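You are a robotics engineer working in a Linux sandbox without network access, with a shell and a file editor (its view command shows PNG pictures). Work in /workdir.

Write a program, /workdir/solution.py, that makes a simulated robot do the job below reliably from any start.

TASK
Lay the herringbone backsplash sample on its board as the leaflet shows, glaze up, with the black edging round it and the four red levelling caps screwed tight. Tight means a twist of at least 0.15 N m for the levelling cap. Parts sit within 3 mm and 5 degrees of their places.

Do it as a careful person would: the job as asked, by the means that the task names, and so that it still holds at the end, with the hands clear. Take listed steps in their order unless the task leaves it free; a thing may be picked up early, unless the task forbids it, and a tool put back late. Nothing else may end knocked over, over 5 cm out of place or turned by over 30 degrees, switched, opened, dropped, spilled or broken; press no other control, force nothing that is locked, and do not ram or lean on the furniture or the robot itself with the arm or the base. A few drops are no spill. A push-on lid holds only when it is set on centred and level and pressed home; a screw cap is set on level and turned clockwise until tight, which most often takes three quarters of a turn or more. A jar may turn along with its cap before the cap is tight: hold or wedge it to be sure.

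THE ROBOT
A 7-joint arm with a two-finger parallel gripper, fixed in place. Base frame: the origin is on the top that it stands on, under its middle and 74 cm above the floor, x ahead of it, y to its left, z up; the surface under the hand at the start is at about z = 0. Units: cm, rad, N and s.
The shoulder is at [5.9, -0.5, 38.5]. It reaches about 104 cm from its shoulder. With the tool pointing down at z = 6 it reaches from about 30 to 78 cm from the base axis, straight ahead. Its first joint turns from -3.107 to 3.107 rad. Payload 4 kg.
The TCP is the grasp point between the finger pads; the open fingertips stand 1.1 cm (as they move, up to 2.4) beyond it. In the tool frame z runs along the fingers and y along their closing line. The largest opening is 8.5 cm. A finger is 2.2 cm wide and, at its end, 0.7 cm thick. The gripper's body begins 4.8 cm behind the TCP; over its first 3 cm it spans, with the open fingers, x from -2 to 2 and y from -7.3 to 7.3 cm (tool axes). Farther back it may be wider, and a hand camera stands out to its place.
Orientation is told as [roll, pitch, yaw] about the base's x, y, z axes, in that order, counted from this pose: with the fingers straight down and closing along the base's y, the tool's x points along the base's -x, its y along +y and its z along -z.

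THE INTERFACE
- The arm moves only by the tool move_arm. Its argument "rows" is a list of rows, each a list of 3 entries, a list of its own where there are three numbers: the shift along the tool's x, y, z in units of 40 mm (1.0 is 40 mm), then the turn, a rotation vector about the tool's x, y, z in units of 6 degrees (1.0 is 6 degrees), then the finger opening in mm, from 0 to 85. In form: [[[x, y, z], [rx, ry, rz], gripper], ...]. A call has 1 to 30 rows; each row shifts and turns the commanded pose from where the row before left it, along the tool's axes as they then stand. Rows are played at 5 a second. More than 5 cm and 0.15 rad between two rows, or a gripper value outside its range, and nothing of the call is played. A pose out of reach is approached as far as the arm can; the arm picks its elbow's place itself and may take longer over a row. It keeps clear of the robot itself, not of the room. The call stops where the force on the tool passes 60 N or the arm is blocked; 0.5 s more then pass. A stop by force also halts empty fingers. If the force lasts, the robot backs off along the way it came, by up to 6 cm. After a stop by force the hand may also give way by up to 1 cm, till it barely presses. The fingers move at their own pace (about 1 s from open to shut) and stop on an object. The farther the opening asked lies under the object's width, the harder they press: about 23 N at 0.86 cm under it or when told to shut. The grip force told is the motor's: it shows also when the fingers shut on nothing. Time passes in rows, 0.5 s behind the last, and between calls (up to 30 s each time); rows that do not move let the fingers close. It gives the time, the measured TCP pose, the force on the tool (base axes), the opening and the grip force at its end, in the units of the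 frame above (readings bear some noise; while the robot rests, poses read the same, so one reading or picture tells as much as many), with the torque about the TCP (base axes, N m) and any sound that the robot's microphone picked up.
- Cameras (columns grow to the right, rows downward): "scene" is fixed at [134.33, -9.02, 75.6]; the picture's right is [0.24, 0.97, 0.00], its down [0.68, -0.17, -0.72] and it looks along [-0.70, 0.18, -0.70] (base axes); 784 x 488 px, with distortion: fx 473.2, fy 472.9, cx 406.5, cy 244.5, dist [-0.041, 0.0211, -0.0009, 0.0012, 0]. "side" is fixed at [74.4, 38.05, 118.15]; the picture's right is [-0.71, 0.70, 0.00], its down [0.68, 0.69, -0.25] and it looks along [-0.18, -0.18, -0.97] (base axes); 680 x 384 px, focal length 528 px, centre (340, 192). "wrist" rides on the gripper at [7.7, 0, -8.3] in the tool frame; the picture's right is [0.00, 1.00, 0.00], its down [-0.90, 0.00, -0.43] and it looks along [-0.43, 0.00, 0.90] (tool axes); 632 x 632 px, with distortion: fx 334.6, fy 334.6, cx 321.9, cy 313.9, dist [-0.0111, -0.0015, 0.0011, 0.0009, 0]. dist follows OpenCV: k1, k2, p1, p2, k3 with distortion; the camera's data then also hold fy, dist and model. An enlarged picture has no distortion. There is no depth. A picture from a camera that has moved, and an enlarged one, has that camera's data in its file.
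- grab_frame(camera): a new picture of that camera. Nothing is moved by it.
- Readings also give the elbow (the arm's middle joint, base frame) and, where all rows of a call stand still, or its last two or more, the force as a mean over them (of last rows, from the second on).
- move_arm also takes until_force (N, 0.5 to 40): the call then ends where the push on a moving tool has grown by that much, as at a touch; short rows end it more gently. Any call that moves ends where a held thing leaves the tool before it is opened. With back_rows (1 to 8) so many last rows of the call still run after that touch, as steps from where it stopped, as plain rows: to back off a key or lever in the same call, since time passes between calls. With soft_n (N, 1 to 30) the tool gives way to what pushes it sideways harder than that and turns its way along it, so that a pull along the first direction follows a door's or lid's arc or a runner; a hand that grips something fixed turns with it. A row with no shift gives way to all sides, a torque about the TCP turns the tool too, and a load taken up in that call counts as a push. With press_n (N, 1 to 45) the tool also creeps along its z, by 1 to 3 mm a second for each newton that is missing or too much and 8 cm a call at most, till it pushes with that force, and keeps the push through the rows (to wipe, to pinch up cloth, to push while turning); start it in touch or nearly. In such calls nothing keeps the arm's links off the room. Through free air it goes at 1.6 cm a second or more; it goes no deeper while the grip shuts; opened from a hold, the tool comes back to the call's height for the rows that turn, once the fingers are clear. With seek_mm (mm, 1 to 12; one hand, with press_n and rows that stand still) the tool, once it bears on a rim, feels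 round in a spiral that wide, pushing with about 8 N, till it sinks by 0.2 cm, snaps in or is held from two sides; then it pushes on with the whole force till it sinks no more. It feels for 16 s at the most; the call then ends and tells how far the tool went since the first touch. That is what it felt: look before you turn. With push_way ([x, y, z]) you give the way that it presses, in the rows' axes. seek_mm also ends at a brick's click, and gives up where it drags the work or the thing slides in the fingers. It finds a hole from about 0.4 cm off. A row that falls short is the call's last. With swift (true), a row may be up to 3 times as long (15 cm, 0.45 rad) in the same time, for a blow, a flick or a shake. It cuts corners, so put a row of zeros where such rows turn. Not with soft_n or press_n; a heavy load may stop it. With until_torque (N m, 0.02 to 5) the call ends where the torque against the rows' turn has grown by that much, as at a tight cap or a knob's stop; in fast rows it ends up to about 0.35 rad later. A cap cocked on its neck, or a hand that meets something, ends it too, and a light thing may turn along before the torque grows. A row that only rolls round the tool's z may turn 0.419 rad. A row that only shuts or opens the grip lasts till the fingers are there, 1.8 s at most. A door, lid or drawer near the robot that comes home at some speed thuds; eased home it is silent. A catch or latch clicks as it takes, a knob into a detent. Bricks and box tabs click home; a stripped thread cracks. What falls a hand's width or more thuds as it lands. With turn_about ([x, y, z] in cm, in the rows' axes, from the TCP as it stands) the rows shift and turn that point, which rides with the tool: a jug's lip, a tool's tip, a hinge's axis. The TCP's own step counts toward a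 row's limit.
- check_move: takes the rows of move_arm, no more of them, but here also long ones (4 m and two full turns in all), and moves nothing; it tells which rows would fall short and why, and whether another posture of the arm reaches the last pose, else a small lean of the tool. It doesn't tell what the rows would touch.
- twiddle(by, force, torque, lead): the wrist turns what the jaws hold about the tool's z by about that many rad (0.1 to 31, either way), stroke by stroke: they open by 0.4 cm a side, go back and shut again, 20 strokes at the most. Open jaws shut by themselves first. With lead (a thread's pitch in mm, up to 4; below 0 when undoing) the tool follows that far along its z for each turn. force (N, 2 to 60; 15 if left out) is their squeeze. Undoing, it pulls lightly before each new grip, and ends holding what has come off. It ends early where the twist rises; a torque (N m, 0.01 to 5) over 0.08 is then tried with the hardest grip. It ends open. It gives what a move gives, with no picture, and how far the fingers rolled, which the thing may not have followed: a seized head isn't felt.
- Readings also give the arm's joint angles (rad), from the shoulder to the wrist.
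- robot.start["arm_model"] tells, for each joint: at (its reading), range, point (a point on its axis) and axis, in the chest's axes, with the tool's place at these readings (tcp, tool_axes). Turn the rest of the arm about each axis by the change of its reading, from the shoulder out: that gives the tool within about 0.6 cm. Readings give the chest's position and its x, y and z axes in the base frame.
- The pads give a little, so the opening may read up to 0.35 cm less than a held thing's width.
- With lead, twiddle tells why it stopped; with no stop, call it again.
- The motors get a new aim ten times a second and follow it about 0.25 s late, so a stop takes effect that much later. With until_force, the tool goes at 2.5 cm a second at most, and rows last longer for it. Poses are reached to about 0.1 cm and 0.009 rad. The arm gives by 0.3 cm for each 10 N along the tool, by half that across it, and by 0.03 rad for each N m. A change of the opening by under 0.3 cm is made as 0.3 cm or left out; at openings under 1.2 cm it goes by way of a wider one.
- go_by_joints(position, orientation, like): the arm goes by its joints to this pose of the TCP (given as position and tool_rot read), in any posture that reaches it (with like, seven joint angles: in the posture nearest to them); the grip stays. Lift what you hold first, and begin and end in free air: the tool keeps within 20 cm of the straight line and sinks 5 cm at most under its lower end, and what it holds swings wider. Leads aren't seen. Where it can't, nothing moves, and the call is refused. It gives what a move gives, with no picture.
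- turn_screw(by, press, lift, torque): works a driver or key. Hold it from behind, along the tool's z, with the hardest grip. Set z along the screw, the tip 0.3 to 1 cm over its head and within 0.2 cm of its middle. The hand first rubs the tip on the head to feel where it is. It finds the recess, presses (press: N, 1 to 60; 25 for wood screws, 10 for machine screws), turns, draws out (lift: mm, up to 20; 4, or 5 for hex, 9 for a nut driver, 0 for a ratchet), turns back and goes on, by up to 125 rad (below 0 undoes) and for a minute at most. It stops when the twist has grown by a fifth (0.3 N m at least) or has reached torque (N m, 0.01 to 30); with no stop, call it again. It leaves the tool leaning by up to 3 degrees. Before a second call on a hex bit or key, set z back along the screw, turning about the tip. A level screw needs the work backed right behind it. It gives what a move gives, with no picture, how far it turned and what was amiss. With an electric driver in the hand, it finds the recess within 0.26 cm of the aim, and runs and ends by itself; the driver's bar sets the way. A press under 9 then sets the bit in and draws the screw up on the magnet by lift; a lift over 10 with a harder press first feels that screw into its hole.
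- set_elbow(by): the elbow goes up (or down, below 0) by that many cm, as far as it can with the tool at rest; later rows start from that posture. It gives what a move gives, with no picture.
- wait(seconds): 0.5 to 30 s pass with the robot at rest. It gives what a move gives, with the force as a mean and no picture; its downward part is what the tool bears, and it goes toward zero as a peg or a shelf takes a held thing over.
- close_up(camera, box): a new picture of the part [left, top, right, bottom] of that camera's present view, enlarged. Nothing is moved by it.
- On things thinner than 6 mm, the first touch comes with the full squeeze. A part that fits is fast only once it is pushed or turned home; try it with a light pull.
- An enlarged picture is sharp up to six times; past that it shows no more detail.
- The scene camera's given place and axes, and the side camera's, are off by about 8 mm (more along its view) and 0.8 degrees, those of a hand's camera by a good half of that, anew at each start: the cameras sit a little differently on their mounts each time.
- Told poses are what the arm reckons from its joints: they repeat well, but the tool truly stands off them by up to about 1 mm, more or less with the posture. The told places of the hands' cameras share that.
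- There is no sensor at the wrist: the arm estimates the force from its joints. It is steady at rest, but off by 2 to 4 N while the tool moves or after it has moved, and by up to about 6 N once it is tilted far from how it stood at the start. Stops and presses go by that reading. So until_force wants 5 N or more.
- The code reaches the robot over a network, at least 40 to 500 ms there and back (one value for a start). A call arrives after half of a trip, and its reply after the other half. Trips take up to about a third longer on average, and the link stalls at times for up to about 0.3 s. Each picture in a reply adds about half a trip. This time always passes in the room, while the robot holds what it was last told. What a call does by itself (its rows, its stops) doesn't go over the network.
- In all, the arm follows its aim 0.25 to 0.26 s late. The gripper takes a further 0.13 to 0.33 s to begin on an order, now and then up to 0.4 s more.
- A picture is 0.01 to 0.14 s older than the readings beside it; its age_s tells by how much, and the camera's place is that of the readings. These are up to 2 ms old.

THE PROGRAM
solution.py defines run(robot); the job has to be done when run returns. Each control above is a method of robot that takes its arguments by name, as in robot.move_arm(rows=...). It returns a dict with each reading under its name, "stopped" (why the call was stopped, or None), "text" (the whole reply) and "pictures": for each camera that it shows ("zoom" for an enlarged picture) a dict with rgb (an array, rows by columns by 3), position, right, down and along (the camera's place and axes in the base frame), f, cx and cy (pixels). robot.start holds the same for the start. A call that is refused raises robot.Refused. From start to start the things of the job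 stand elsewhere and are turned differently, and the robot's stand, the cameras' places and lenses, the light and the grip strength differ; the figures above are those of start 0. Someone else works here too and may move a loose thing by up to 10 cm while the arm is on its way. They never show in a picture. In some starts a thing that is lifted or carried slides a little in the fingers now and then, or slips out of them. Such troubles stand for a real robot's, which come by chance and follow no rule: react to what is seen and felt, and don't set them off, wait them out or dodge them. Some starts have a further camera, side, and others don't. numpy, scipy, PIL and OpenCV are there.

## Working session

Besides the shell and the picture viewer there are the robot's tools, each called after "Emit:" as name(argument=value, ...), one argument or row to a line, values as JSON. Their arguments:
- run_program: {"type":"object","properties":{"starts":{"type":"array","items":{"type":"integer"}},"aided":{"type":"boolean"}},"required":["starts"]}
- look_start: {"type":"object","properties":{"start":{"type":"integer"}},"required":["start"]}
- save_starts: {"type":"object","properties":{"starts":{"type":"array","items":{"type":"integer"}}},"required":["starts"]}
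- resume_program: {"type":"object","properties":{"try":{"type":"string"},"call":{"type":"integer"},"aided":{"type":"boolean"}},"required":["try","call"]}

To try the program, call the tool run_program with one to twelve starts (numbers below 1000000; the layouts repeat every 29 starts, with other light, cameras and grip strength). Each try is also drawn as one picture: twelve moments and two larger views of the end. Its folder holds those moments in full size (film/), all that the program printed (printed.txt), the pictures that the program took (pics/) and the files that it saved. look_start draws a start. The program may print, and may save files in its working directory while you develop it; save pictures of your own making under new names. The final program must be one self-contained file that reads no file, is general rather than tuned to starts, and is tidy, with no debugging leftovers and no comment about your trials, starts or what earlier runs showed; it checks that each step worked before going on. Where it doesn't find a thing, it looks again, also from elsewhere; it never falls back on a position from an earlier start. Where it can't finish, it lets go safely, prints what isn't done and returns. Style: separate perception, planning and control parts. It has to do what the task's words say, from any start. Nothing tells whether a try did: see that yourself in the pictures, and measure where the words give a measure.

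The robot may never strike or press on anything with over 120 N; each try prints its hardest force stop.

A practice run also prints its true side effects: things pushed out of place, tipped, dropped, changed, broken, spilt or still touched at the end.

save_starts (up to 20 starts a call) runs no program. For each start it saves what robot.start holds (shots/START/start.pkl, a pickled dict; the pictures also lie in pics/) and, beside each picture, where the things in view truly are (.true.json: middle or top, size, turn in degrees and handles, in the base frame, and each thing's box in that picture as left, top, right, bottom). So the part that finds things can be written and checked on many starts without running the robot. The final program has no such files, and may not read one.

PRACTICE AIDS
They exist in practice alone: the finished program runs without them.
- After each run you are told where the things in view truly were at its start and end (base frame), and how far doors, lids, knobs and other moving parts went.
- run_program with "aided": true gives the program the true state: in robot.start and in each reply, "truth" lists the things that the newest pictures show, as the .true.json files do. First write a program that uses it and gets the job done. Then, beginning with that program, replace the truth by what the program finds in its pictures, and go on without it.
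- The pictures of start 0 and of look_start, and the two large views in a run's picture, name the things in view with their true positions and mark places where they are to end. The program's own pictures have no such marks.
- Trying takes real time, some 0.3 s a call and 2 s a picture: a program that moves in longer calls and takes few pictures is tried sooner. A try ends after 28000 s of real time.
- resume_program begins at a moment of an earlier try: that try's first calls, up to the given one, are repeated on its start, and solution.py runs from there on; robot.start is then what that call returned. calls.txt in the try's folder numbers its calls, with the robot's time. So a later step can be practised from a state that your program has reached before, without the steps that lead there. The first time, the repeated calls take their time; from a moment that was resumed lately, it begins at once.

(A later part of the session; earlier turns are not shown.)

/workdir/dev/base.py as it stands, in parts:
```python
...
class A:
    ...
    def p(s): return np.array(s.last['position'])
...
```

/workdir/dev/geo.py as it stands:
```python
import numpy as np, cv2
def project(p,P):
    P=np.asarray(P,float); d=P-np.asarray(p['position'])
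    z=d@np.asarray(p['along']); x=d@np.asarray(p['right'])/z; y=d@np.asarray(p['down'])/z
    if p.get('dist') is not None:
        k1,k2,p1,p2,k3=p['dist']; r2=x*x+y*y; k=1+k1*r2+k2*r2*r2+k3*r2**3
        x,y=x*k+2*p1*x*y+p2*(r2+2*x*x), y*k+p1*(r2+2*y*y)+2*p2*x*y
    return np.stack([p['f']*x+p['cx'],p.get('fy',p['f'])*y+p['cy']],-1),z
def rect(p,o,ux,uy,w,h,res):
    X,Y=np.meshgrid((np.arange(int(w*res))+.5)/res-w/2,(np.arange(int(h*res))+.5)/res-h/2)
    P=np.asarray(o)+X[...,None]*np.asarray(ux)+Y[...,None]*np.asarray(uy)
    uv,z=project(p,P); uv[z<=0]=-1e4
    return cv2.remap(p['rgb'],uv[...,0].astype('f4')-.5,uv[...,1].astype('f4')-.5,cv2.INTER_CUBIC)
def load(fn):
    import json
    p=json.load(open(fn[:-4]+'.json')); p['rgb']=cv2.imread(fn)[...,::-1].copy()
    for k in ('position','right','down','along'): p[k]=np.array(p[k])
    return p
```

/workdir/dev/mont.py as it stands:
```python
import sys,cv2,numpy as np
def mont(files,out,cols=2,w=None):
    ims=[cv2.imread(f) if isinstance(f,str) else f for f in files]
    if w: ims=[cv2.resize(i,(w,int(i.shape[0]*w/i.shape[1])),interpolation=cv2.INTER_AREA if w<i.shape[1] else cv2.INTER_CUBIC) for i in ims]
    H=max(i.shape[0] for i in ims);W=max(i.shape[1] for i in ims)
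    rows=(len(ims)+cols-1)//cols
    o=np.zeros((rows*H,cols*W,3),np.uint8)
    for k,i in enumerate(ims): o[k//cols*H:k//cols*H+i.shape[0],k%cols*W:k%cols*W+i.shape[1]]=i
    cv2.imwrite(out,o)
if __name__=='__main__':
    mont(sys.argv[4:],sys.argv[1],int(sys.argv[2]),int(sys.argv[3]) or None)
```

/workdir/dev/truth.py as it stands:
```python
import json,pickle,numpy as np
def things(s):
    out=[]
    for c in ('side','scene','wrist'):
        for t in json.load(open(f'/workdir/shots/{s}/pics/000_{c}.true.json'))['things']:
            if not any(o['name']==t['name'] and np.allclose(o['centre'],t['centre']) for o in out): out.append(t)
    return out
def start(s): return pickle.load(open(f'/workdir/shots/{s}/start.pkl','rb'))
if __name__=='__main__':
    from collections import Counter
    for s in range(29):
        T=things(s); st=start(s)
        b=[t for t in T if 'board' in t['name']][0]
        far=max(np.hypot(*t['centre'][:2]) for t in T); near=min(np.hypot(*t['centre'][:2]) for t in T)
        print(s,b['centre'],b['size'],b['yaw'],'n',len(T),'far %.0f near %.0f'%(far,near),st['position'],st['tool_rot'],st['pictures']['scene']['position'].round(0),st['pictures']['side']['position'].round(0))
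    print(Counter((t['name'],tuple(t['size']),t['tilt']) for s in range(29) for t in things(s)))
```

```bash
cd /workdir; d=$(ls -d runs/* | tail -1); cat $d/printed.txt | cut -c1-330 | head -150; ls $d/pics | head -30
```

```text
/workdir/runs/005_start0 ['.link', 'solution.py', 'printed.txt', 'pics'] True ['Refused', 'start']
move_arm 0.9s t 1.6 [49.08, -22.54, 42.14] [0.0, -0.002, 0.0] F [0.3, 0.4, -0.6] M [-0.15, 0.13, -0.09] w 8.51 0.1 q [-0.164, 0.447, 0.529, 1.278, -0.222, 1.473, -2.471] None []
time: 1.6
position: [49.08, -22.54, 42.14]
tool_rot: [0.0, -0.002, 0.0]
contact_force: [0.3, 0.4, -0.6]
moment: [-0.15, 0.13, -0.09]
gripper_width: 8.51
gripper_force: 0.1
joint angles: [-0.164, 0.447, 0.529, 1.278, -0.222, 1.473, -2.471]
elbow: [24.1, -3.59, 76.32]
joints allow a turn about the tool's z of: [1.222, -6.283]
chest position: [-0.02, 0.0, 38.48]
chest axes: [[1.0, 0.0, 0.0], [0.0, 1.0, 0.0], [0.0, 0.0, 1.0]]
go_by_joints 4.5s t 9.5 [52.0, 16.99, 42.0] [-0.002, 0.45, -2.798] F [-1.1, 0.2, -0.5] M [-0.05, -0.13, -0.05] w 8.51 0.0 q [0.042, 0.159, -0.363, 1.754, 0.103, 0.791, -0.098] None []
time: 9.5
position: [52.0, 16.99, 42.0]
tool_rot: [-0.002, 0.45, -2.798]
contact_force: [-1.1, 0.2, -0.5]
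moment: [-0.05, -0.13, -0.05]
gripper_width: 8.51
gripper_force: 0.0
joint angles: [0.042, 0.159, -0.363, 1.754, 0.103, 0.791, -0.098]
elbow: [12.51, -0.31, 80.11]
chest position: [-0.02, 0.0, 38.48]
chest axes: [[1.0, 0.0, 0.0], [0.0, 1.0, 0.0], [0.0, 0.0, 1.0]]
grab_frame 1.0s t None None None F None M None w None None q None None ['wrist']
taken
check_move 0.6s t None None None F None M None w None None q None None []
would fall short: row 4 (row 4: joint 4 at its end (1 is at the shoulder); short by 7.9 cm and 0.035 rad; no clear posture reaches the last pose from here)
move_arm 1.5s t 13.1 [50.05, 14.93, 18.0] [-0.002, 0.002, -2.279] F [-0.9, 0.3, -0.1] M [-0.07, -0.12, 0.07] w 8.51 0.1 q [0.07, 0.686, -0.386, 1.745, 0.342, 0.777, 0.237] None []
move_arm 0.6s t 14.2 [50.01, 14.98, 17.99] [0.002, -0.005, -2.29] F [0.4, 0.2, -0.4] M [-0.09, 0.14, 0.07] w 8.51 0.1 q [0.082, 0.686, -0.377, 1.742, 0.344, 0.782, 0.223] None []
close_up 0.7s t None None None F None M None w None None q None None ['zoom']
move_arm 2.1s t 18.3 [49.99, 15.08, 18.04] [-0.004, 0.0, 2.426] F [-0.4, -1.0, 0.1] M [-0.16, -0.08, 0.1] w 8.51 0.0 q [0.351, 0.642, 0.037, 1.759, -0.035, 0.738, -1.012] None []
move_arm 4.2s t 25.1 [51.91, 14.98, 14.02] [-0.002, -0.006, -0.64] F [-0.4, 0.8, -0.5] M [-0.21, 0.02, -0.02] w 8.51 0.1 q [1.042, 1.503, 1.742, 1.749, -1.471, 1.721, -3.061] None []
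move_arm 0.9s t 26.2 [51.82, 14.99, 14.0] [-0.002, -0.007, -0.641] F [-1.5, 0.2, 1.3] M [0.0, -0.2, -0.12] w 8.51 0.1 q [1.037, 1.548, 1.796, 1.751, -1.506, 1.782, -3.056] None []
move_arm 3.3s t 32.0 [71.95, -18.02, 9.84] [-0.002, -0.007, 2.355] F [-0.6, 0.2, -0.6] M [-0.12, -0.06, 0.08] w 8.51 0.2 q [0.079, 1.527, 1.606, 0.778, -1.567, 1.632, -0.086] None []
move_arm 1.4s t 34.0 [72.01, -18.03, 3.18] [-0.005, -0.002, 2.353] F [-1.0, 0.0, -1.8] M [-0.06, 0.11, 0.02] w 0.0 15.7 q [0.079, 1.621, 1.58, 0.78, -1.618, 1.541, -0.087] None []
move_arm 0.7s t 35.0 [72.01, -18.03, 3.2] [-0.005, -0.002, 2.353] F [-1.1, -0.1, -1.6] M [-0.04, 0.1, 0.0] w 0.0 14.9 q [0.079, 1.621, 1.581, 0.78, -1.618, 1.541, -0.087] None []
move_arm 1.9s t 37.8 [71.99, -18.05, 2.36] [-0.003, -0.002, 2.353] F [-0.2, 0.1, 0.2] M [-0.1, 0.02, 0.2] w 0.0 15.5 q [0.077, 1.63, 1.569, 0.777, -1.616, 1.529, -0.089] stopped in row 9: the force on the tool changed by as much as was asked; the commanded pose now lies on the row's line, as far along as the tool got []
time: 37.8
position: [71.99, -18.05, 2.36]
tool_rot: [-0.003, -0.002, 2.353]
contact_force: [-0.2, 0.1, 0.2]
moment: [-0.1, 0.02, 0.2]
gripper_width: 0.0
gripper_force: 15.5
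joint angles: [0.077, 1.63, 1.569, 0.777, -1.616, 1.529, -0.089]
elbow: [47.91, 2.1, 35.31]
joints allow a turn about the tool's z of: [2.967, -3.142]
chest position: [-0.02, 0.0, 38.48]
chest axes: [[1.0, 0.0, 0.0], [0.0, 1.0, 0.0], [0.0, 0.0, 1.0]]
stopped in row 9: the force on the tool changed by as much as was asked; the commanded pose now lies on the row's line, as far along as the tool got
wait 1.2s t 39.1 [72.0, -18.05, 2.36] [-0.003, -0.002, 2.353] F [0.2, 0.0, 0.1] M [-0.08, 0.04, 0.22] w 0.0 15.8 q [0.077, 1.63, 1.569, 0.777, -1.616, 1.527, -0.089] None []
move_arm 1.0s t 40.7 [72.0, -17.93, 3.21] [-0.005, -0.002, 2.353] F [-0.2, 0.3, 0.1] M [-0.01, -0.1, -0.15] w 1.41 0.1 q [0.082, 1.618, 1.569, 0.785, -1.607, 1.538, -0.086] None []
move_arm 0.5s t 41.7 [72.0, -17.93, 3.21] [-0.003, 0.0, 2.353] F [-0.2, 0.3, 0.1] M [-0.02, -0.1, -0.14] w 1.41 0.1 q [0.082, 1.618, 1.569, 0.785, -1.607, 1.538, -0.086] None []
move_arm 1.5s t 44.5 [71.97, -17.92, 2.42] [-0.003, -0.002, 2.353] F [-0.8, -0.4, 1.4] M [0.07, -0.07, 0.07] w 1.41 0.3 q [0.08, 1.627, 1.557, 0.78, -1.604, 1.524, -0.087] stopped in row 9: the force on the tool changed by as much as was asked; the commanded pose now lies on the row's line, as far along as the tool got []
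time: 44.5
position: [71.97, -17.92, 2.42]
tool_rot: [-0.003, -0.002, 2.353]
contact_force: [-0.8, -0.4, 1.4]
moment: [0.07, -0.07, 0.07]
gripper_width: 1.41
gripper_force: 0.3
joint angles: [0.08, 1.627, 1.557, 0.78, -1.604, 1.524, -0.087]
elbow: [47.9, 2.2, 35.5]
joints allow a turn about the tool's z of: [2.967, -3.142]
chest position: [-0.02, 0.0, 38.48]
chest axes: [[1.0, 0.0, 0.0], [0.0, 1.0, 0.0], [0.0, 0.0, 1.0]]
stopped in row 9: the force on the tool changed by as much as was asked; the commanded pose now lies on the row's line, as far along as the tool got
wait 1.0s t 45.8 [71.99, -17.93, 2.42] [-0.003, -0.002, 2.353] F [-0.7, -0.4, 0.8] M [0.09, -0.11, 0.07] w 1.41 0.1 q [0.08, 1.627, 1.557, 0.78, -1.604, 1.522, -0.087] None []
move_arm 0.8s t 47.4 [72.04, -17.99, 3.18] [-0.003, 0.0, 2.353] F [-0.7, 1.1, -0.6] M [-0.18, 0.16, -0.04] w 2.5 0.3 q [0.079, 1.614, 1.557, 0.778, -1.595, 1.531, -0.087] None []
move_arm 0.5s t 48.4 [72.04, -17.99, 3.18] [-0.003, -0.002, 2.353] F [-0.8, 0.8, -0.5] M [-0.14, 0.15, -0.04] w 2.5 0.1 q [0.079, 1.614, 1.557, 0.778, -1.595, 1.531, -0.087] None []
move_arm 1.4s t 51.1 [72.01, -17.96, 2.37] [-0.003, -0.002, 2.353] F [-0.7, 0.4, 0.3] M [-0.1, 0.06, 0.12] w 2.53 0.2 q [0.077, 1.623, 1.545, 0.773, -1.592, 1.517, -0.091] stopped in row 9: the force on the tool changed by as much as was asked; the commanded pose now lies on the row's line, as far along as the tool got []
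time: 51.1
position: [72.01, -17.96, 2.37]
tool_rot: [-0.003, -0.002, 2.353]
contact_force: [-0.7, 0.4, 0.3]
moment: [-0.1, 0.06, 0.12]
gripper_width: 2.53
gripper_force: 0.2
joint angles: [0.077, 1.623, 1.545, 0.773, -1.592, 1.517, -0.091]
elbow: [48.0, 2.1, 35.69]
joints allow a turn about the tool's z of: [2.967, -3.142]
chest position: [-0.02, 0.0, 38.48]
chest axes: [[1.0, 0.0, 0.0], [0.0, 1.0, 0.0], [0.0, 0.0, 1.0]]
stopped in row 9: the force on the tool changed by as much as was asked; the commanded pose now lies on the row's line, as far along as the tool got
wait 1.0s t 52.4 [72.02, -17.96, 2.38] [-0.003, 0.0, 2.353] F [-0.5, 0.2, 0.1] M [-0.08, 0.07, 0.12] w 2.53 0.3 q [0.077, 1.623, 1.545, 0.775, -1.593, 1.517, -0.091] None []
move_arm 0.8s t 54.0 [71.97, -18.02, 3.14] [-0.003, -0.002, 2.353] F [-0.5, 0.1, -0.4] M [-0.23, 0.0, -0.1] w 4.93 0.1 q [0.079, 1.611, 1.545, 0.782, -1.585, 1.525, -0.086] None []
move_arm 0.5s t 55.0 [71.98, -18.02, 3.14] [-0.003, -0.002, 2.353] F [-0.5, 0.0, -0.3] M [-0.19, -0.01, -0.1] w 4.93 0.0 q [0.079, 1.611, 1.545, 0.782, -1.585, 1.525, -0.086] None []
move_arm 1.6s t 58.1 [72.05, -18.02, 2.09] [-0.003, 0.0, 2.353] F [-0.3, 1.4, 0.4] M [-0.3, 0.13, 0.25] w 4.93 0.5 q [0.075, 1.623, 1.532, 0.77, -1.583, 1.508, -0.093] stopped in row 11: the force on the tool changed by as much as was asked; the commanded pose now lies on the row's line, as far along as the tool got []
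time: 58.1
position: [72.05, -18.02, 2.09]
tool_rot: [-0.003, 0.0, 2.353]
contact_force: [-0.3, 1.4, 0.4]
moment: [-0.3, 0.13, 0.25]
gripper_width: 4.93
gripper_force: 0.5
joint angles: [0.075, 1.623, 1.532, 0.77, -1.583, 1.508, -0.093]
elbow: [47.98, 1.99, 35.7]
joints allow a turn about the tool's z of: [2.967, -3.142]
chest position: [-0.02, 0.0, 38.48]
chest axes: [[1.0, 0.0, 0.0], [0.0, 1.0, 0.0], [0.0, 0.0, 1.0]]
stopped in row 11: the force on the tool changed by as much as was asked; the commanded pose now lies on the row's line, as far along as the tool got
wait 1.0s t 59.5 [72.06, -18.02, 2.09] [-0.003, 0.0, 2.353] F [-0.1, 1.4, 0.1] M [-0.3, 0.13, 0.26] w 4.93 0.2 q [0.075, 1.621, 1.532, 0.77, -1.583, 1.508, -0.093] None []
move_arm 0.8s t 61.0 [71.91, -18.01, 3.23] [-0.003, 0.0, 2.353] F [-0.5, -0.6, -1.4] M [0.05, -0.1, -0.04] w 6.21 0.0 q [0.08, 1.604, 1.531, 0.787, -1.571, 1.52, -0.082] None []
move_arm 0.6s t 62.1 [71.91, -18.01, 3.22] [-0.003, 0.0, 2.353] F [-0.4, -0.6, -1.3] M [0.07, -0.08, -0.04] w 6.21 0.1 q [0.08, 1.604, 1.531, 0.787, -1.571, 1.52, -0.082] None []
move_arm 2.0s t 65.7 [71.97, -17.98, 1.83] [-0.002, -0.002, 2.351] F [-1.8, 0.0, 1.1] M [-0.07, -0.1, -0.02] w 6.24 0.1 q [0.077, 1.62, 1.515, 0.775, -1.567, 1.497, -0.091] stopped in row 14: the force on the tool changed by as much as was asked; the commanded pose now lies on the row's line, as far along as the tool got []
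time: 65.7
position: [71.97, -17.98, 1.83]
tool_rot: [-0.002, -0.002, 2.351]
contact_force: [-1.8, 0.0, 1.1]
moment: [-0.07, -0.1, -0.02]
gripper_width: 6.24
gripper_force: 0.1
joint angles: [0.077, 1.62, 1.515, 0.775, -1.567, 1.497, -0.091]
elbow: [47.99, 2.09, 35.81]
joints allow a turn about the tool's z of: [2.967, -3.142]
chest position: [-0.02, 0.0, 38.48]
chest axes: [[1.0, 0.0, 0.0], [0.0, 1.0, 0.0], [0.0, 0.0, 1.0]]
stopped in row 14: the force on the tool changed by as much as was asked; the commanded pose now lies on the row's line, as far along as the tool got
wait 1.1s t 67.0 [71.98, -17.99, 1.83] [-0.004, 0.0, 2.353] F [-1.7, -0.2, 0.9] M [-0.05, -0.11, 0.01] w 6.24 0.5 q [0.077, 1.62, 1.515, 0.775, -1.567, 1.496, -0.089] None []
000_scene.json
000_scene.png
000_side.json
000_side.png
000_wrist.json
000_wrist.png
004_wrist.json
004_wrist.png
008_zoom.json
008_zoom.png
```

```bash
cd /workdir; python3 dev/mont.py dev/m1.png 2 0 runs/005_start0/pics/004_wrist.png runs/005_start0/pics/008_zoom.png; cat runs/005_start0/pics/004_wrist.json runs/005_start0/pics/008_zoom.json; python3 -c "
import sys; sys.path.insert(0,'dev')
from truth import *
s=start(0); p=s['pictures']['wrist']; print(repr(p['position']),repr(p['along']))"
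```

```text
{"position": [55.17, 18.18, 52.9], "right": [0.3384, -0.941, -0.0024], "down": [-0.941, -0.3384, -0.0057], "along": [0.0046, 0.0042, -1.0], "f": 334.6, "cx": 321.9, "cy": 313.9, "fy": 334.6, "dist": [-0.0111, -0.0015, 0.0011, 0.0009, 0], "model": "radial", "age_s": 0.044}{"position": [55.11, 20.9, 26.31], "right": [0.7532, -0.6579, 0.0014], "down": [-0.5931, -0.6781, 0.434], "along": [-0.2845, -0.3276, -0.9009], "f": 656.5, "cx": 328.7, "cy": 627.7, "age_s": 0.047}array([ 41.46, -22.44,  40.48]) array([ 4.316e-01,  8.000e-04, -9.021e-01])
```

View /workdir/dev/m1.png

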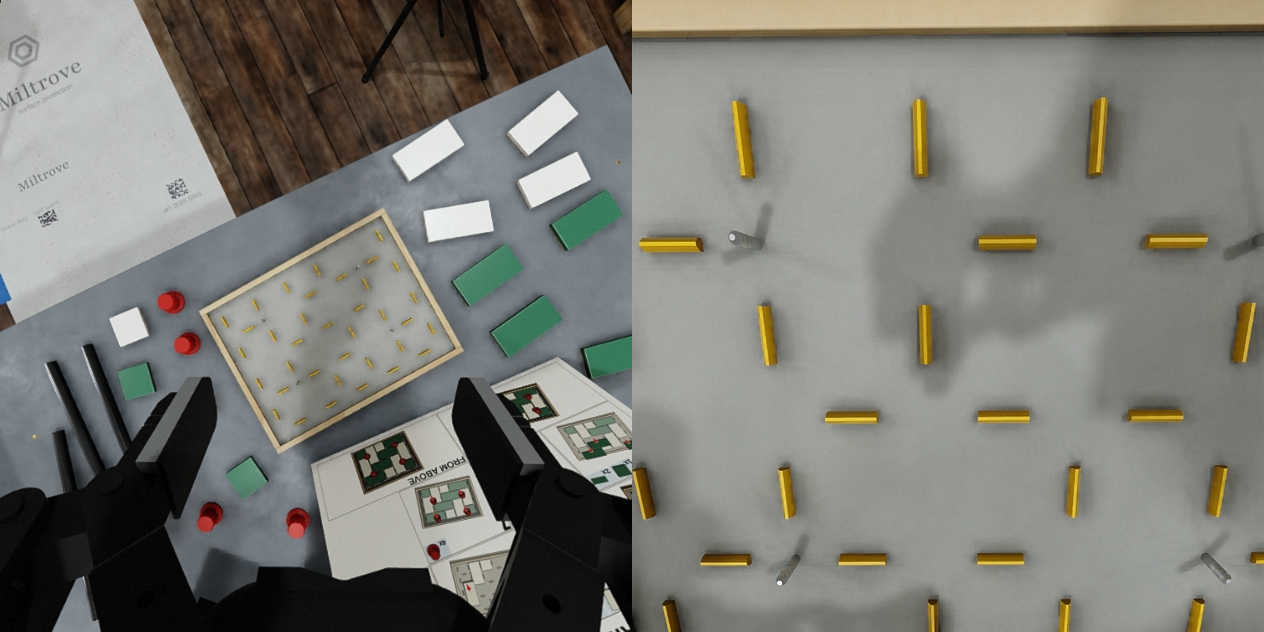

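```bash
cd /workdir; cat > dev/base.py <<'E'
import numpy as np, cv2, time, pickle
from scipy.spatial.transform import Rotation as Rot
R0=np.diag([-1.,1,-1])
wrap=lambda a:(a+np.pi)%(2*np.pi)-np.pi
rad=np.radians
def rot_of(rpy): return Rot.from_euler('xyz',rpy).as_matrix()@R0
def rpy_of(R): return Rot.from_matrix(R@R0).as_euler('xyz')
def tool(h,tilt=0.):
    x=np.array([np.cos(h),np.sin(h),0]); z=np.array([0,0,-1.]); y=np.cross(z,x)
    return np.column_stack([x*np.cos(tilt)-z*np.sin(tilt),y,z*np.cos(tilt)+x*np.sin(tilt)])
def tip(w): return 2.42-5.715+np.sqrt(5.715**2-(w/2-.55)**2)
class Kin:
    def __init__(s,st):
        m=st['arm_model']; o=np.array(st['chest position']); C=np.array(st['chest axes'])
        s.q0=np.array(m['at']); s.P=o+np.array(m['point'])@C; s.ax=np.array(m['axis'])@C; s.ax/=np.linalg.norm(s.ax,axis=1)[:,None]
        s.tcp=o+np.array(m['tcp'])@C; s.T=(np.array(m['tool_axes'])@C).T; s.range=np.array(m['range'])
    def fk(s,q):
        Rs=Rot.from_rotvec(s.ax*(q-s.q0)[:,None]).as_matrix(); R=np.eye(3); t=np.zeros(3); P=[];A=[]
        for i in range(7):
            P.append(R@s.P[i]+t); A.append(R@s.ax[i]); R=R@Rs[i]; t=P[-1]-R@s.P[i]
        return R@s.tcp+t,R@s.T,np.array(P),np.array(A)
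    def ik(s,p,R):
        w=p-31*R[:,2]; az=np.arctan2(w[1],w[0]-6); h=np.arctan2(R[0,1],-R[1,1])
        q=np.array([az,.8,0,1.1,0,.9,wrap(h-az)]); free=[0,1,3,4,5,6]
        for _ in range(80):
            t,T,P,A=s.fk(q); e=np.r_[p-t,30*Rot.from_matrix(R@T.T).as_rotvec()]
            if np.linalg.norm(e)<.01: return q
            J=np.vstack([np.cross(A,t-P).T,30*A.T])[:,free]
            d=np.linalg.solve(J.T@J+.5*np.eye(6),J.T@e); q[free]+=d*min(1,.3/abs(d).max()); q[3]=max(q[3],.04)
        return None
class A:
    def __init__(s,robot):
        s.r=robot; s.last=robot.start; s.grip=85; s.k=Kin(robot.start); s.out=open('log.txt','w'); s.n=0
    @property
    def p(s): return np.array(s.last['position'])
    @property
    def R(s): return rot_of(s.last['tool_rot'])
    def say(s,*a): print(*a,file=s.out,flush=True)
    def call(s,name,**k):
        t=time.time(); r=getattr(s.r,name)(**k); s.n+=1
        if 'position' in r:
            s.last=r; s.say(s.n,name[:4],r.get('time'),r.get('position'),r.get('tool_rot'),'F',r.get('contact_force'),'Mz',r['moment'][2],'w',r.get('gripper_width'),r.get('gripper_force'),(r.get('stopped') or '')[:60])
        return r
    def rows(s,p,R,grip,step=3.,ang=.12):
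        p0,Ra=s.p,s.R; rv=Rot.from_matrix(Ra.T@R).as_rotvec()
        n=int(max(1,np.ceil(np.linalg.norm(p-p0)/step),np.ceil(np.linalg.norm(rv)/ang)))
        out=[]
        for i in range(n):
            Ri=Ra@Rot.from_rotvec(rv*i/n).as_matrix()
            out.append([(Ri.T@(p-p0)/n/4).tolist(),(rv/n/np.radians(6)).tolist(),grip])
        return out
    def go(s,p,R=None,grip=None,step=3.,ang=.12,**k):
        if grip is not None: s.grip=grip
        rows=s.rows(np.array(p,float),s.R if R is None else R,s.grip,step,ang)
        for i in range(0,len(rows),30):
            r=s.call('move_arm',rows=rows[i:i+30],**k)
            if r['stopped']: break
        return r
    def hand(s,g):
        s.grip=g; return s.call('move_arm',rows=[[[0,0,0],[0,0,0],g]])
    def joints(s,p,R):
        p=np.array(p,float); like=s.k.ik(p,R)
        r=s.call('go_by_joints',position=p.tolist(),orientation=rpy_of(R).tolist(),like=[float(x) for x in like])
        s.say('   like',like.round(2),'got',np.round(r['joint angles'],2))
        return r
    def pic(s,box=None,cam='wrist'):
        r=s.call('grab_frame',camera=cam) if box is None else s.call('close_up',camera=cam,box=[int(round(b)) for b in box])
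        p=list(r['pictures'].values())[0]; s.pics=getattr(s,'pics',[])+[dict(p,tcp=s.p,R=s.R,n=s.n,w=s.last['gripper_width'])]
        return p
    def zoom(s,P,half,cam='wrist'):
        import geo
        c=s.r.start['pictures'][cam]
        if cam=='wrist': c=dict(c,position=s.p+s.R@[7.7,0,-8.3],right=s.R@[0,1,0],down=s.R@[-.902,0,-.431],along=s.R@[-.431,0,.902])
        (u,v),_=geo.project(c,P); return s.pic([u-half,v-half,u+half,v+half],cam)
    def save(s): pickle.dump(s.pics,open('pics.pkl','wb'))
E
cat > solution.py <<'E'
import sys; sys.path.insert(0,'/workdir/dev')
from base import *
def run(robot):
    a=A(robot)
    a.go(a.p+[0,0,10])
    B=np.array([53,16.8,0]); u=np.array([np.cos(rad(139)),np.sin(rad(139)),0]); v=np.array([-u[1],u[0],0])
    a.joints([52,17,42],tool(rad(20),.45)); a.pic()
    for h,t,z,back in ((49,0,18,2),(-41,0,18,2),(139,0,18,2),(49,.4,16,2),(0,-.3,18,-5)):
        a.joints(B+[0,0,z]-back*tool(rad(h))[:,0],tool(rad(h),t)); a.pic(); a.pic([100,30,532,462])
    a.joints(B+[8,8,20],tool(rad(49))); a.pic([100,10,532,442])
    a.joints([62,8,22],tool(rad(76))); a.zoom(a.p+[0,0,12],75,'scene')
    a.joints([62,8,22],tool(rad(-14))); a.zoom(a.p+[0,0,12],75,'scene')
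    a.joints([62,8,22],tool(rad(49)))
    a.hand(0)
    for P in (B+2*u+2*v, B+15.5*u+3*v):
        a.go(P+[0,0,10]); a.go(P+[0,0,5.5]); a.go(P+[0,0,2],step=.15,until_force=6); a.go(P+[0,0,10])
    a.hand(85)
    for h,p in ((49,B+[0,0,7]-6*u),(49,B+[0,0,7]+6*u),(139,B+[0,0,7]),(-41,B+[0,0,7])):
        a.joints(p+[0,0,5],tool(rad(h))); a.go(p); a.pic(); a.pic([60,10,330,280]); a.pic([300,10,570,280]); a.pic([200,260,440,500]); a.go(p+[0,0,5])
    a.joints([35,40,16],tool(rad(42))); a.pic()
    a.joints([42,42,9],tool(rad(42))); a.pic(); a.zoom([35.5,52,.7],55); a.zoom([35.1,42.9,.5],80)
    a.joints([27,44,9],tool(rad(42))); a.pic(); a.zoom([36.8,53.3,.7],55); a.zoom([22.4,37.3,.7],55)
    a.save()
E
```

```text
(no output)
```

Emit:
run_program(
  starts=[0],
)

```text
start 0: the program crashed; ended at 130 s after 72 calls; force stops 0; side effects: none; picture: runs/006_start0/film.png
truly, at the start (base frame, cm): tile sample board middle [53.0, 16.8, 2.1], turned 139.0 degrees; white half tile middle [42.7, 46.8, 0.5], turned -48.0 degrees; white tile middle [84.6, 12.1, 0.5], turned -37.0 degrees; white tile middle [94.7, -3.3, 0.5], turned -30.0 degrees; white tile middle [75.7, 4.0, 0.5], turned 119.0 degrees; white tile middle [86.8, -7.9, 0.5], turned 136.0 degrees; white half tile middle [35.4, 32.6, 0.5], turned -53.0 degrees; green tile middle [69.4, -3.2, 0.5], turned 145.0 degrees; green half tile middle [35.1, 42.9, 0.5], turned -54.0 degrees; green tile middle [82.7, -14.8, 0.5], turned 143.0 degrees; green tile middle [63.9, -11.5, 0.5], turned 145.0 degrees; green half tile middle [26.8, 21.4, 0.5], turned 145.0 degrees; green tile middle [64.6, -26.6, 0.5], turned 125.0 degrees; short black edging middle [29.6, 45.3, 0.8], turned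 132.0 degrees; short black edging middle [25.4, 49.6, 0.8], turned 135.0 degrees; long black edging middle [10.3, 44.3, 0.8], turned -58.0 degrees
truly, at the end (base frame, cm): tile sample board middle [53.0, 16.8, 2.1], turned 139.0 degrees; white half tile middle [42.7, 46.8, 0.5], turned -48.0 degrees; white tile middle [84.6, 12.1, 0.5], turned -37.0 degrees; white tile middle [94.7, -3.3, 0.5], turned -30.0 degrees; white tile middle [75.7, 4.0, 0.5], turned 119.0 degrees; white tile middle [86.8, -7.9, 0.5], turned 136.0 degrees; white half tile middle [35.4, 32.6, 0.5], turned -53.0 degrees; green tile middle [69.4, -3.2, 0.5], turned 145.0 degrees; green half tile middle [35.1, 42.9, 0.5], turned -54.0 degrees; green tile middle [82.7, -14.8, 0.5], turned 143.0 degrees; green tile middle [63.9, -11.5, 0.5], turned 145.0 degrees; green half tile middle [26.8, 21.4, 0.5], turned 145.0 degrees; green tile middle [64.6, -26.6, 0.5], turned 125.0 degrees; short black edging middle [29.6, 45.3, 0.8], turned 132.0 degrees; short black edging middle [25.4, 49.6, 0.8], turned 135.0 degrees; long black edging middle [10.3, 44.3, 0.8], turned -58.0 degrees
Traceback (most recent call last):
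  File "solution.py", line 22, in run
    a.joints([27,44,9],tool(rad(42))); a.pic(); a.zoom([36.8,53.3,.7],55); a.zoom([22.4,37.3,.7],55)
                                                ~~~~~~^^^^^^^^^^^^^^^^^^^
  File "/workdir/dev/base.py", line 74, in zoom
    (u,v),_=geo.project(c,P); return s.pic([u-half,v-half,u+half,v+half],cam)
                                     ~~~~~^^^^^^^^^^^^^^^^^^^^^^^^^^^^^^^^^^^
  File "/workdir/dev/base.py", line 67, in pic
    r=s.call('grab_frame',camera=cam) if box is None else s.call('close_up',camera=cam,box=[int(round(b)) for b in box])
                                                          ~~~~~~^^^^^^^^^^^^^^^^^^^^^^^^^^^^^^^^^^^^^^^^^^^^^^^^^^^^^^^^
  File "/workdir/dev/base.py", line 40, in call
    t=time.time(); r=getattr(s.r,name)(**k); s.n+=1
                     ~~~~~~~~~~~~~~~~~^^^^^
Refused: -68 is not a number from 0 to 632
```

```bash
cd /workdir; d=$(ls -d runs/* | tail -1); cat $d/log.txt | cut -c1-150 | head -48; ls $d/pics | grep png | tr '\n' ' '
```

```text
1 move 1.6 [49.08, -22.54, 42.14] [0.0, -0.002, 0.0] F [0.3, 0.4, -0.6] Mz -0.09 w 8.51 0.1 
2 go_b 9.8 [52.05, 17.01, 42.02] [-0.005, 0.452, -2.798] F [-1.5, -1.2, 0.8] Mz 0.17 w 8.51 0.0 
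   like [ 0.35  0.14  0.    1.76  0.    0.79 -0.  ] got [ 0.29  0.14 -0.07  1.76  0.01  0.78 -0.02]
4 go_b 12.8 [51.72, 15.28, 17.95] [0.002, 0.002, -2.286] F [-0.8, 0.9, 0.0] Mz 0.15 w 8.51 0.1 
   like [0.32 0.67 0.   1.69 0.   0.77 0.54] got [ 0.32  0.67 -0.01  1.7   0.01  0.77  0.53]
7 go_b 19.5 [51.47, 18.08, 17.98] [0.0, 0.002, 2.422] F [-0.5, -0.4, -0.2] Mz 0.03 w 8.51 0.1 
   like [ 0.38  0.69  0.    1.67  0.    0.79 -1.09] got [ 0.4   0.68  0.04  1.67 -0.03  0.79 -1.07]
10 go_b 30.6 [54.44, 15.48, 17.97] [0.0, 0.0, -0.719] F [-0.5, 0.0, -0.6] Mz 0.1 w 8.51 0.1 
   like [0.31 0.72 0.   1.59 0.   0.83 2.12] got [ 0.28  0.72 -0.05  1.59  0.04  0.83  2.08]
13 go_b 35.9 [51.68, 15.26, 16.04] [0.001, 0.401, -2.29] F [-0.9, 0.3, 0.4] Mz 0.09 w 8.51 0.0 
   like [ 0.16  0.62  0.    2.07 -1.07  0.29  1.71] got [ 0.16  0.62  0.    2.07 -1.09  0.29  1.72]
16 go_b 43.4 [57.99, 16.74, 17.99] [-0.002, -0.302, -3.136] F [-0.7, -0.3, -0.4] Mz -0.09 w 8.51 0.1 
   like [ 0.27  0.99  0.    1.04 -0.08  1.4  -0.24] got [ 0.27  0.99  0.    1.03 -0.08  1.41 -0.23]
19 go_b 47.4 [60.97, 24.87, 19.96] [0.002, -0.002, -2.285] F [-0.7, -0.7, -0.6] Mz 0.04 w 8.51 0.0 
   like [0.42 0.88 0.   1.17 0.   1.1  0.43] got [ 0.41  0.88 -0.03  1.17  0.03  1.1   0.42]
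21 go_b 51.1 [62.02, 7.99, 22.03] [0.0, 0.004, -1.819] F [0.4, 1.5, 0.1] Mz 0.1 w 8.51 0.2 
   like [0.14 0.77 0.   1.32 0.   1.05 1.19] got [ 0.14  0.77  0.    1.32 -0.01  1.04  1.19]
23 go_b 57.1 [61.98, 8.02, 21.99] [-0.003, 0.0, 2.899] F [-1.2, 0.6, -0.6] Mz 0.07 w 8.51 0.1 
   like [ 0.14  0.77  0.    1.32  0.    1.05 -0.38] got [ 0.14  0.77  0.    1.32 -0.01  1.04 -0.38]
25 go_b 61.8 [61.97, 8.03, 21.98] [0.0, 0.0, -2.288] F [-0.2, -0.6, -0.6] Mz 0.03 w 8.51 0.0 
   like [0.14 0.77 0.   1.32 0.   1.05 0.72] got [ 0.13  0.77 -0.01  1.32  0.01  1.05  0.71]
26 move 64.1 [61.97, 8.02, 21.99] [0.0, 0.0, -2.288] F [-0.3, -0.6, -0.4] Mz 0.03 w 0.0 15.3 
27 move 66.3 [50.17, 16.63, 10.04] [0.002, 0.0, -2.288] F [-1.1, 0.1, -0.2] Mz 0.05 w 0.0 15.2 
28 move 67.5 [50.21, 16.56, 5.46] [0.0, 0.0, -2.288] F [-0.9, -0.3, 0.9] Mz 0.2 w 0.0 16.2 
29 move 71.2 [50.23, 16.59, 3.99] [0.0, 0.0, -2.288] F [-1.2, 0.9, 1.0] Mz 0.26 w 0.0 14.9 stopped in row 14: the force on the tool changed by as much
30 move 72.6 [50.11, 16.56, 10.03] [0.0, 0.002, -2.288] F [-1.2, -0.6, -0.2] Mz -0.12 w 0.0 14.9 
31 move 74.4 [39.35, 24.74, 9.97] [0.002, 0.002, -2.288] F [-1.7, 0.5, -0.1] Mz 0.07 w 0.0 15.3 
32 move 75.6 [39.26, 24.64, 5.46] [0.0, -0.002, -2.288] F [-1.5, 0.0, 0.6] Mz 0.1 w 0.0 15.2 
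33 move 78.6 [39.29, 24.7, 4.58] [0.0, 0.0, -2.288] F [0.5, 0.9, 0.8] Mz 0.18 w 0.0 15.4 stopped in row 10: the force on the tool changed by as much 
34 move 79.8 [39.38, 24.68, 10.05] [0.0, 0.002, -2.288] F [-0.9, 0.5, -0.8] Mz 0.05 w 0.0 14.9 
35 move 82.2 [39.36, 24.69, 9.98] [0.0, 0.0, -2.288] F [-1.0, 0.6, -0.3] Mz 0.12 w 8.51 0.1 
36 go_b 84.5 [57.53, 12.86, 11.96] [-0.002, 0.0, -2.288] F [-0.7, -0.4, 0.1] Mz 0.07 w 8.51 0.1 
   like [0.24 0.86 0.   1.54 0.   0.75 0.61] got [ 0.23  0.86 -0.02  1.54  0.02  0.74  0.6 ]
37 move 85.7 [57.58, 12.89, 7.01] [0.0, 0.0, -2.288] F [-1.1, 0.3, 0.2] Mz 0.01 w 8.51 0.1 
42 move 88.8 [57.49, 12.83, 12.03] [0.0, 0.002, -2.288] F [-1.2, -0.5, -1.6] Mz -0.03 w 8.51 0.2 
43 go_b 90.4 [48.45, 20.73, 12.02] [0.002, 0.002, -2.288] F [-1.2, -0.9, -0.7] Mz 0.16 w 8.51 0.1 
   like [0.45 0.77 0.   1.76 0.   0.61 0.4 ] got [ 0.45  0.77 -0.01  1.76  0.01  0.61  0.39]
44 move 91.6 [48.43, 20.74, 6.93] [0.0, 0.0, -2.288] F [-1.8, 0.4, 0.5] Mz 0.1 w 8.51 0.1 
49 move 94.8 [48.47, 20.72, 12.13] [0.0, 0.002, -2.288] F [-1.1, 0.2, -1.6] Mz 0.16 w 8.51 0.0 
50 go_b 100.7 [52.97, 16.8, 11.96] [0.002, 0.002, -0.719] F [-1.1, 1.4, -0.1] Mz 0.18 w 8.51 0.0 
   like [0.34 0.81 0.   1.66 0.   0.67 2.09] got [ 0.32  0.81 -0.03  1.66  0.03  0.67  2.06]
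51 move 101.9 [53.0, 16.8, 7.05] [0.002, 0.002, -0.719] F [-1.6, 0.1, 0.7] Mz -0.04 w 8.51 0.0 
56 move 105.3 [53.03, 16.76, 12.02] [0.002, 0.002, -0.721] F [-0.7, -0.1, 0.5] Mz -0.02 w 8.51 0.0 
57 go_b 115.3 [53.01, 16.8, 11.99] [-0.004, -0.002, 2.43] F [-1.6, 0.7, 0.1] Mz -0.03 w 8.51 0.1 
   like [ 0.34  0.81  0.    1.66  0.    0.67 -1.06] got [ 0.35  0.81  0.02  1.67 -0.03  0.67 -1.02]
58 move 116.5 [53.0, 16.81, 6.95] [-0.002, -0.004, 2.43] F [-0.5, 1.3, 2.0] Mz 0.13 w 8.51 0.1 
63 move 119.8 [52.93, 16.74, 12.07] [-0.004, -0.002, 2.431] F [-0.2, 1.2, -0.8] Mz 0.1 w 8.51 0.0 
64 go_b 123.3 [35.04, 40.03, 16.04] [0.004, 0.0, -2.412] F [-0.7, -1.1, -0.9] Mz -0.04 w 8.51 0.1 
000_scene.png 000_side.png 000_wrist.png 004_wrist.png 006_wrist.png 007_zoom.png 010_wrist.png 011_zoom.png 014_wrist.png 015_zoom.png 018_wrist.png 019_zoom.png 022_wrist.png 023_zoom.png 025_zoom.png 028_zoom.png 031_zoom.png 049_wrist.png 050_zoom.png 051_zoom.png 052_zoom.png 057_wrist.png 058_zoom.png 059_zoom.png 060_zoom.png 065_wrist.png 066_zoom.png 067_zoom.png 068_zoom.png 073_wrist.png 074_zoom.png 075_zoom.png 076_zoom.png 080_wrist.png 082_wrist.png 083_zoom.png 084_zoom.png 086_wrist.png 
```

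```bash
cd /workdir; P=runs/006_start0/pics; python3 - <<E
import sys; sys.path.insert(0,'dev')
from mont import *
c=lambda f:cv2.resize(cv2.imread(f)[:,130:654],None,fx=1.2,fy=1.2)
mont([c('$P/028_zoom.png'),c('$P/031_zoom.png'),'$P/050_zoom.png','$P/083_zoom.png'],'dev/m1.png',2)
E
```

```text
(no output)
```

View /workdir/dev/m1.png

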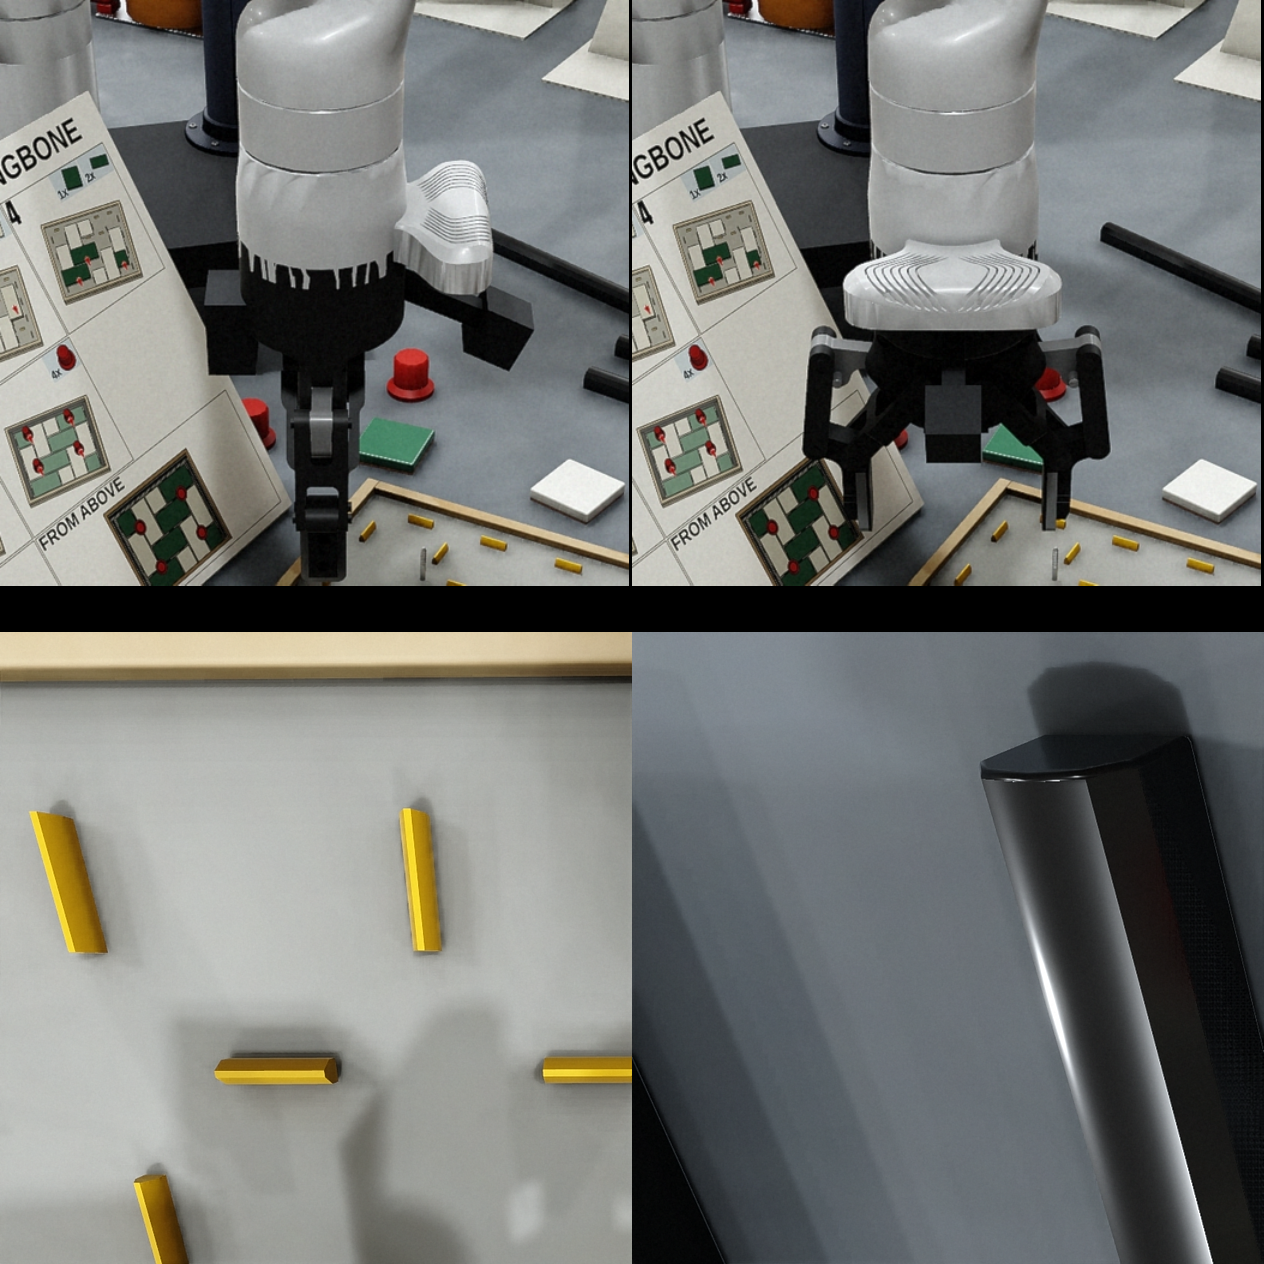

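```bash
cd /workdir; cat > dev/fitboard.py <<'E'
import sys,glob; sys.path.insert(0,'/workdir/dev')
from geo import *; from scipy.optimize import least_squares; from scipy.spatial.transform import Rotation as Rot
G=["aBcdd","EBffG","EhhIG","jjkIl"]
S=[]
for r in range(4):
    for c in range(6):
        if c in(0,5) or G[r][c-1]!=G[r][c]: S.append((c-2.5,1.5-r))
for r in range(4):
    for c in range(5):
        if r==0 or G[r-1][c]!=G[r][c]: S.append((c-2,2-r))
S=np.array(S); print(len(S))
def blobs(p):
    im=p['rgb'].astype('f4')+3; r,g,b=im[...,0],im[...,1],im[...,2]
    m=((r-b)/(r+b)>.42)&(g/r>.55)&(r>40)
    n,l,st,c=cv2.connectedComponentsWithStats(m.astype('u1'))
    H,W=m.shape
    return np.array([c[i]+.5 for i in range(1,n) if st[i,4]>25 and st[i,0]>1 and st[i,1]>1 and st[i,0]+st[i,2]<W-1 and st[i,1]+st[i,3]<H-1])
ps=[load(f) for f in sorted(glob.glob('runs/006_start0/pics/0*png')) if 5<int(f.split('/')[-1][:3])<78 and int(f.split('/')[-1][:3]) not in (28,31)]
def cor(p,x):
    Rm=np.column_stack([p['right'],p['down'],p['along']]); R2=Rm@Rot.from_rotvec(x[3:6]).as_matrix()
    return dict(p,position=p['position']+Rm@x[:3],right=R2[:,0],down=R2[:,1],along=R2[:,2])
def pts(x):
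    c,s=np.cos(x[8]),np.sin(x[8]); q=S*x[10]
    return np.column_stack([x[6]+c*q[:,0]-s*q[:,1],x[7]+s*q[:,0]+c*q[:,1],np.full(len(S),x[9])])
a=np.radians(139); x=np.r_[np.zeros(6),53+.95*np.sin(a),16.8-.95*np.cos(a),a,1.9,5.4]
B=[blobs(p) for p in ps]
def match(x,tol):
    M=[]
    for p,b in zip(ps,B):
        uv,z=project(cor(p,x),pts(x)); d=np.linalg.norm(uv[:,None]-b[None],axis=2)*z[:,None]/p['f']
        i=np.nonzero(d.min(1)<tol)[0]; M.append((i,b[d.argmin(1)[i]]))
    return M
def res(x,M,split=False):
    o=[]
    for p,(i,b) in zip(ps,M):
        uv,z=project(cor(p,x),pts(x)[i]); o.append((uv-b)*z[:,None]/p['f'])
    return o if split else np.concatenate(o).ravel()
for tol in (1.2,.4,.25):
    M=match(x,tol); x=least_squares(res,x,args=(M,),loss='soft_l1',f_scale=.03).x
print('cam',x[:3].round(3),np.degrees(x[3:6]).round(2),'board',x[6]-.95*np.sin(x[8]),x[7]+.95*np.cos(x[8]),np.degrees(x[8]),'z',x[9],'pitch',x[10])
for p,r in zip(ps,res(x,M,True)): print('dist' in p,round(p['f']),len(r),(np.median(r,0)*10).round(2),(np.median(abs(r-np.median(r,0)),0)*14.8).round(2))
np.save('dev/x0.npy',x)
c,s=np.cos(x[8]),np.sin(x[8])
im=rect(cor(ps[0],x),[x[6],x[7],2.2],[c,s,0],[s,-c,0],36,30,30)[...,::-1].copy()
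for X in (-16.1,-15.3,15.3,16.1): cv2.line(im,(int((X+18)*30),0),(int((X+18)*30),900),(255,0,255))
for Y in (13.4,12.6,-10.7,-11.5): cv2.line(im,(0,int((15-Y)*30)),(1080,int((15-Y)*30)),(255,0,255))
cv2.imwrite('dev/m1.png',im)
E
python3 dev/fitboard.py
```

```text
36
cam [-0.355 -0.091  0.008] [-0.28 -0.47 -0.07] board 52.997800910322916 16.939869332159617 139.05013387291697 z 1.8902867952165028 pitch 5.390188235072352
True 335 36 [0.01 0.02] [0.3  0.25]
False 481 35 [ 0.04 -0.09] [0.24 0.16]
True 335 34 [-0.04  0.03] [0.23 0.28]
False 481 32 [-0.15 -0.05] [0.2  0.29]
True 335 32 [-0.13  0.08] [0.26 0.27]
False 481 32 [-0.03  0.04] [0.18 0.26]
True 335 30 [0.05 0.03] [0.23 0.27]
False 481 30 [0.15 0.05] [0.27 0.27]
True 335 35 [ 0.03 -0.02] [0.13 0.23]
False 481 33 [0.09 0.01] [0.13 0.19]
False 480 28 [-0.16  0.24] [0.43 0.15]
True 335 24 [-0.15 -0.08] [0.23 0.25]
False 761 3 [-0.23  0.28] [0.08 0.14]
False 765 2 [0.03 0.01] [0.37 0.35]
False 878 8 [-0.16 -0.1 ] [0.17 0.14]
True 335 22 [ 0.12 -0.19] [0.16 0.27]
False 761 3 [0.15 0.32] [0.03 0.14]
False 765 2 [0.19 0.02] [0.38 0.45]
False 878 7 [ 0.17 -0.23] [0.14 0.19]
True 335 28 [ 0.03 -0.22] [0.21 0.21]
False 761 4 [ 0.01 -0.15] [0.23 0.18]
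False 765 2 [ 0.09 -0.28] [0.29 0.05]
False 878 6 [ 0.27 -0.18] [0.07 0.14]
True 335 27 [-0.06  0.09] [0.24 0.38]
False 761 4 [-0.06  0.24] [0.11 0.15]
False 765 4 [-0.11  0.14] [0.19 0.08]
False 878 8 [0.02 0.14] [0.15 0.17]
```

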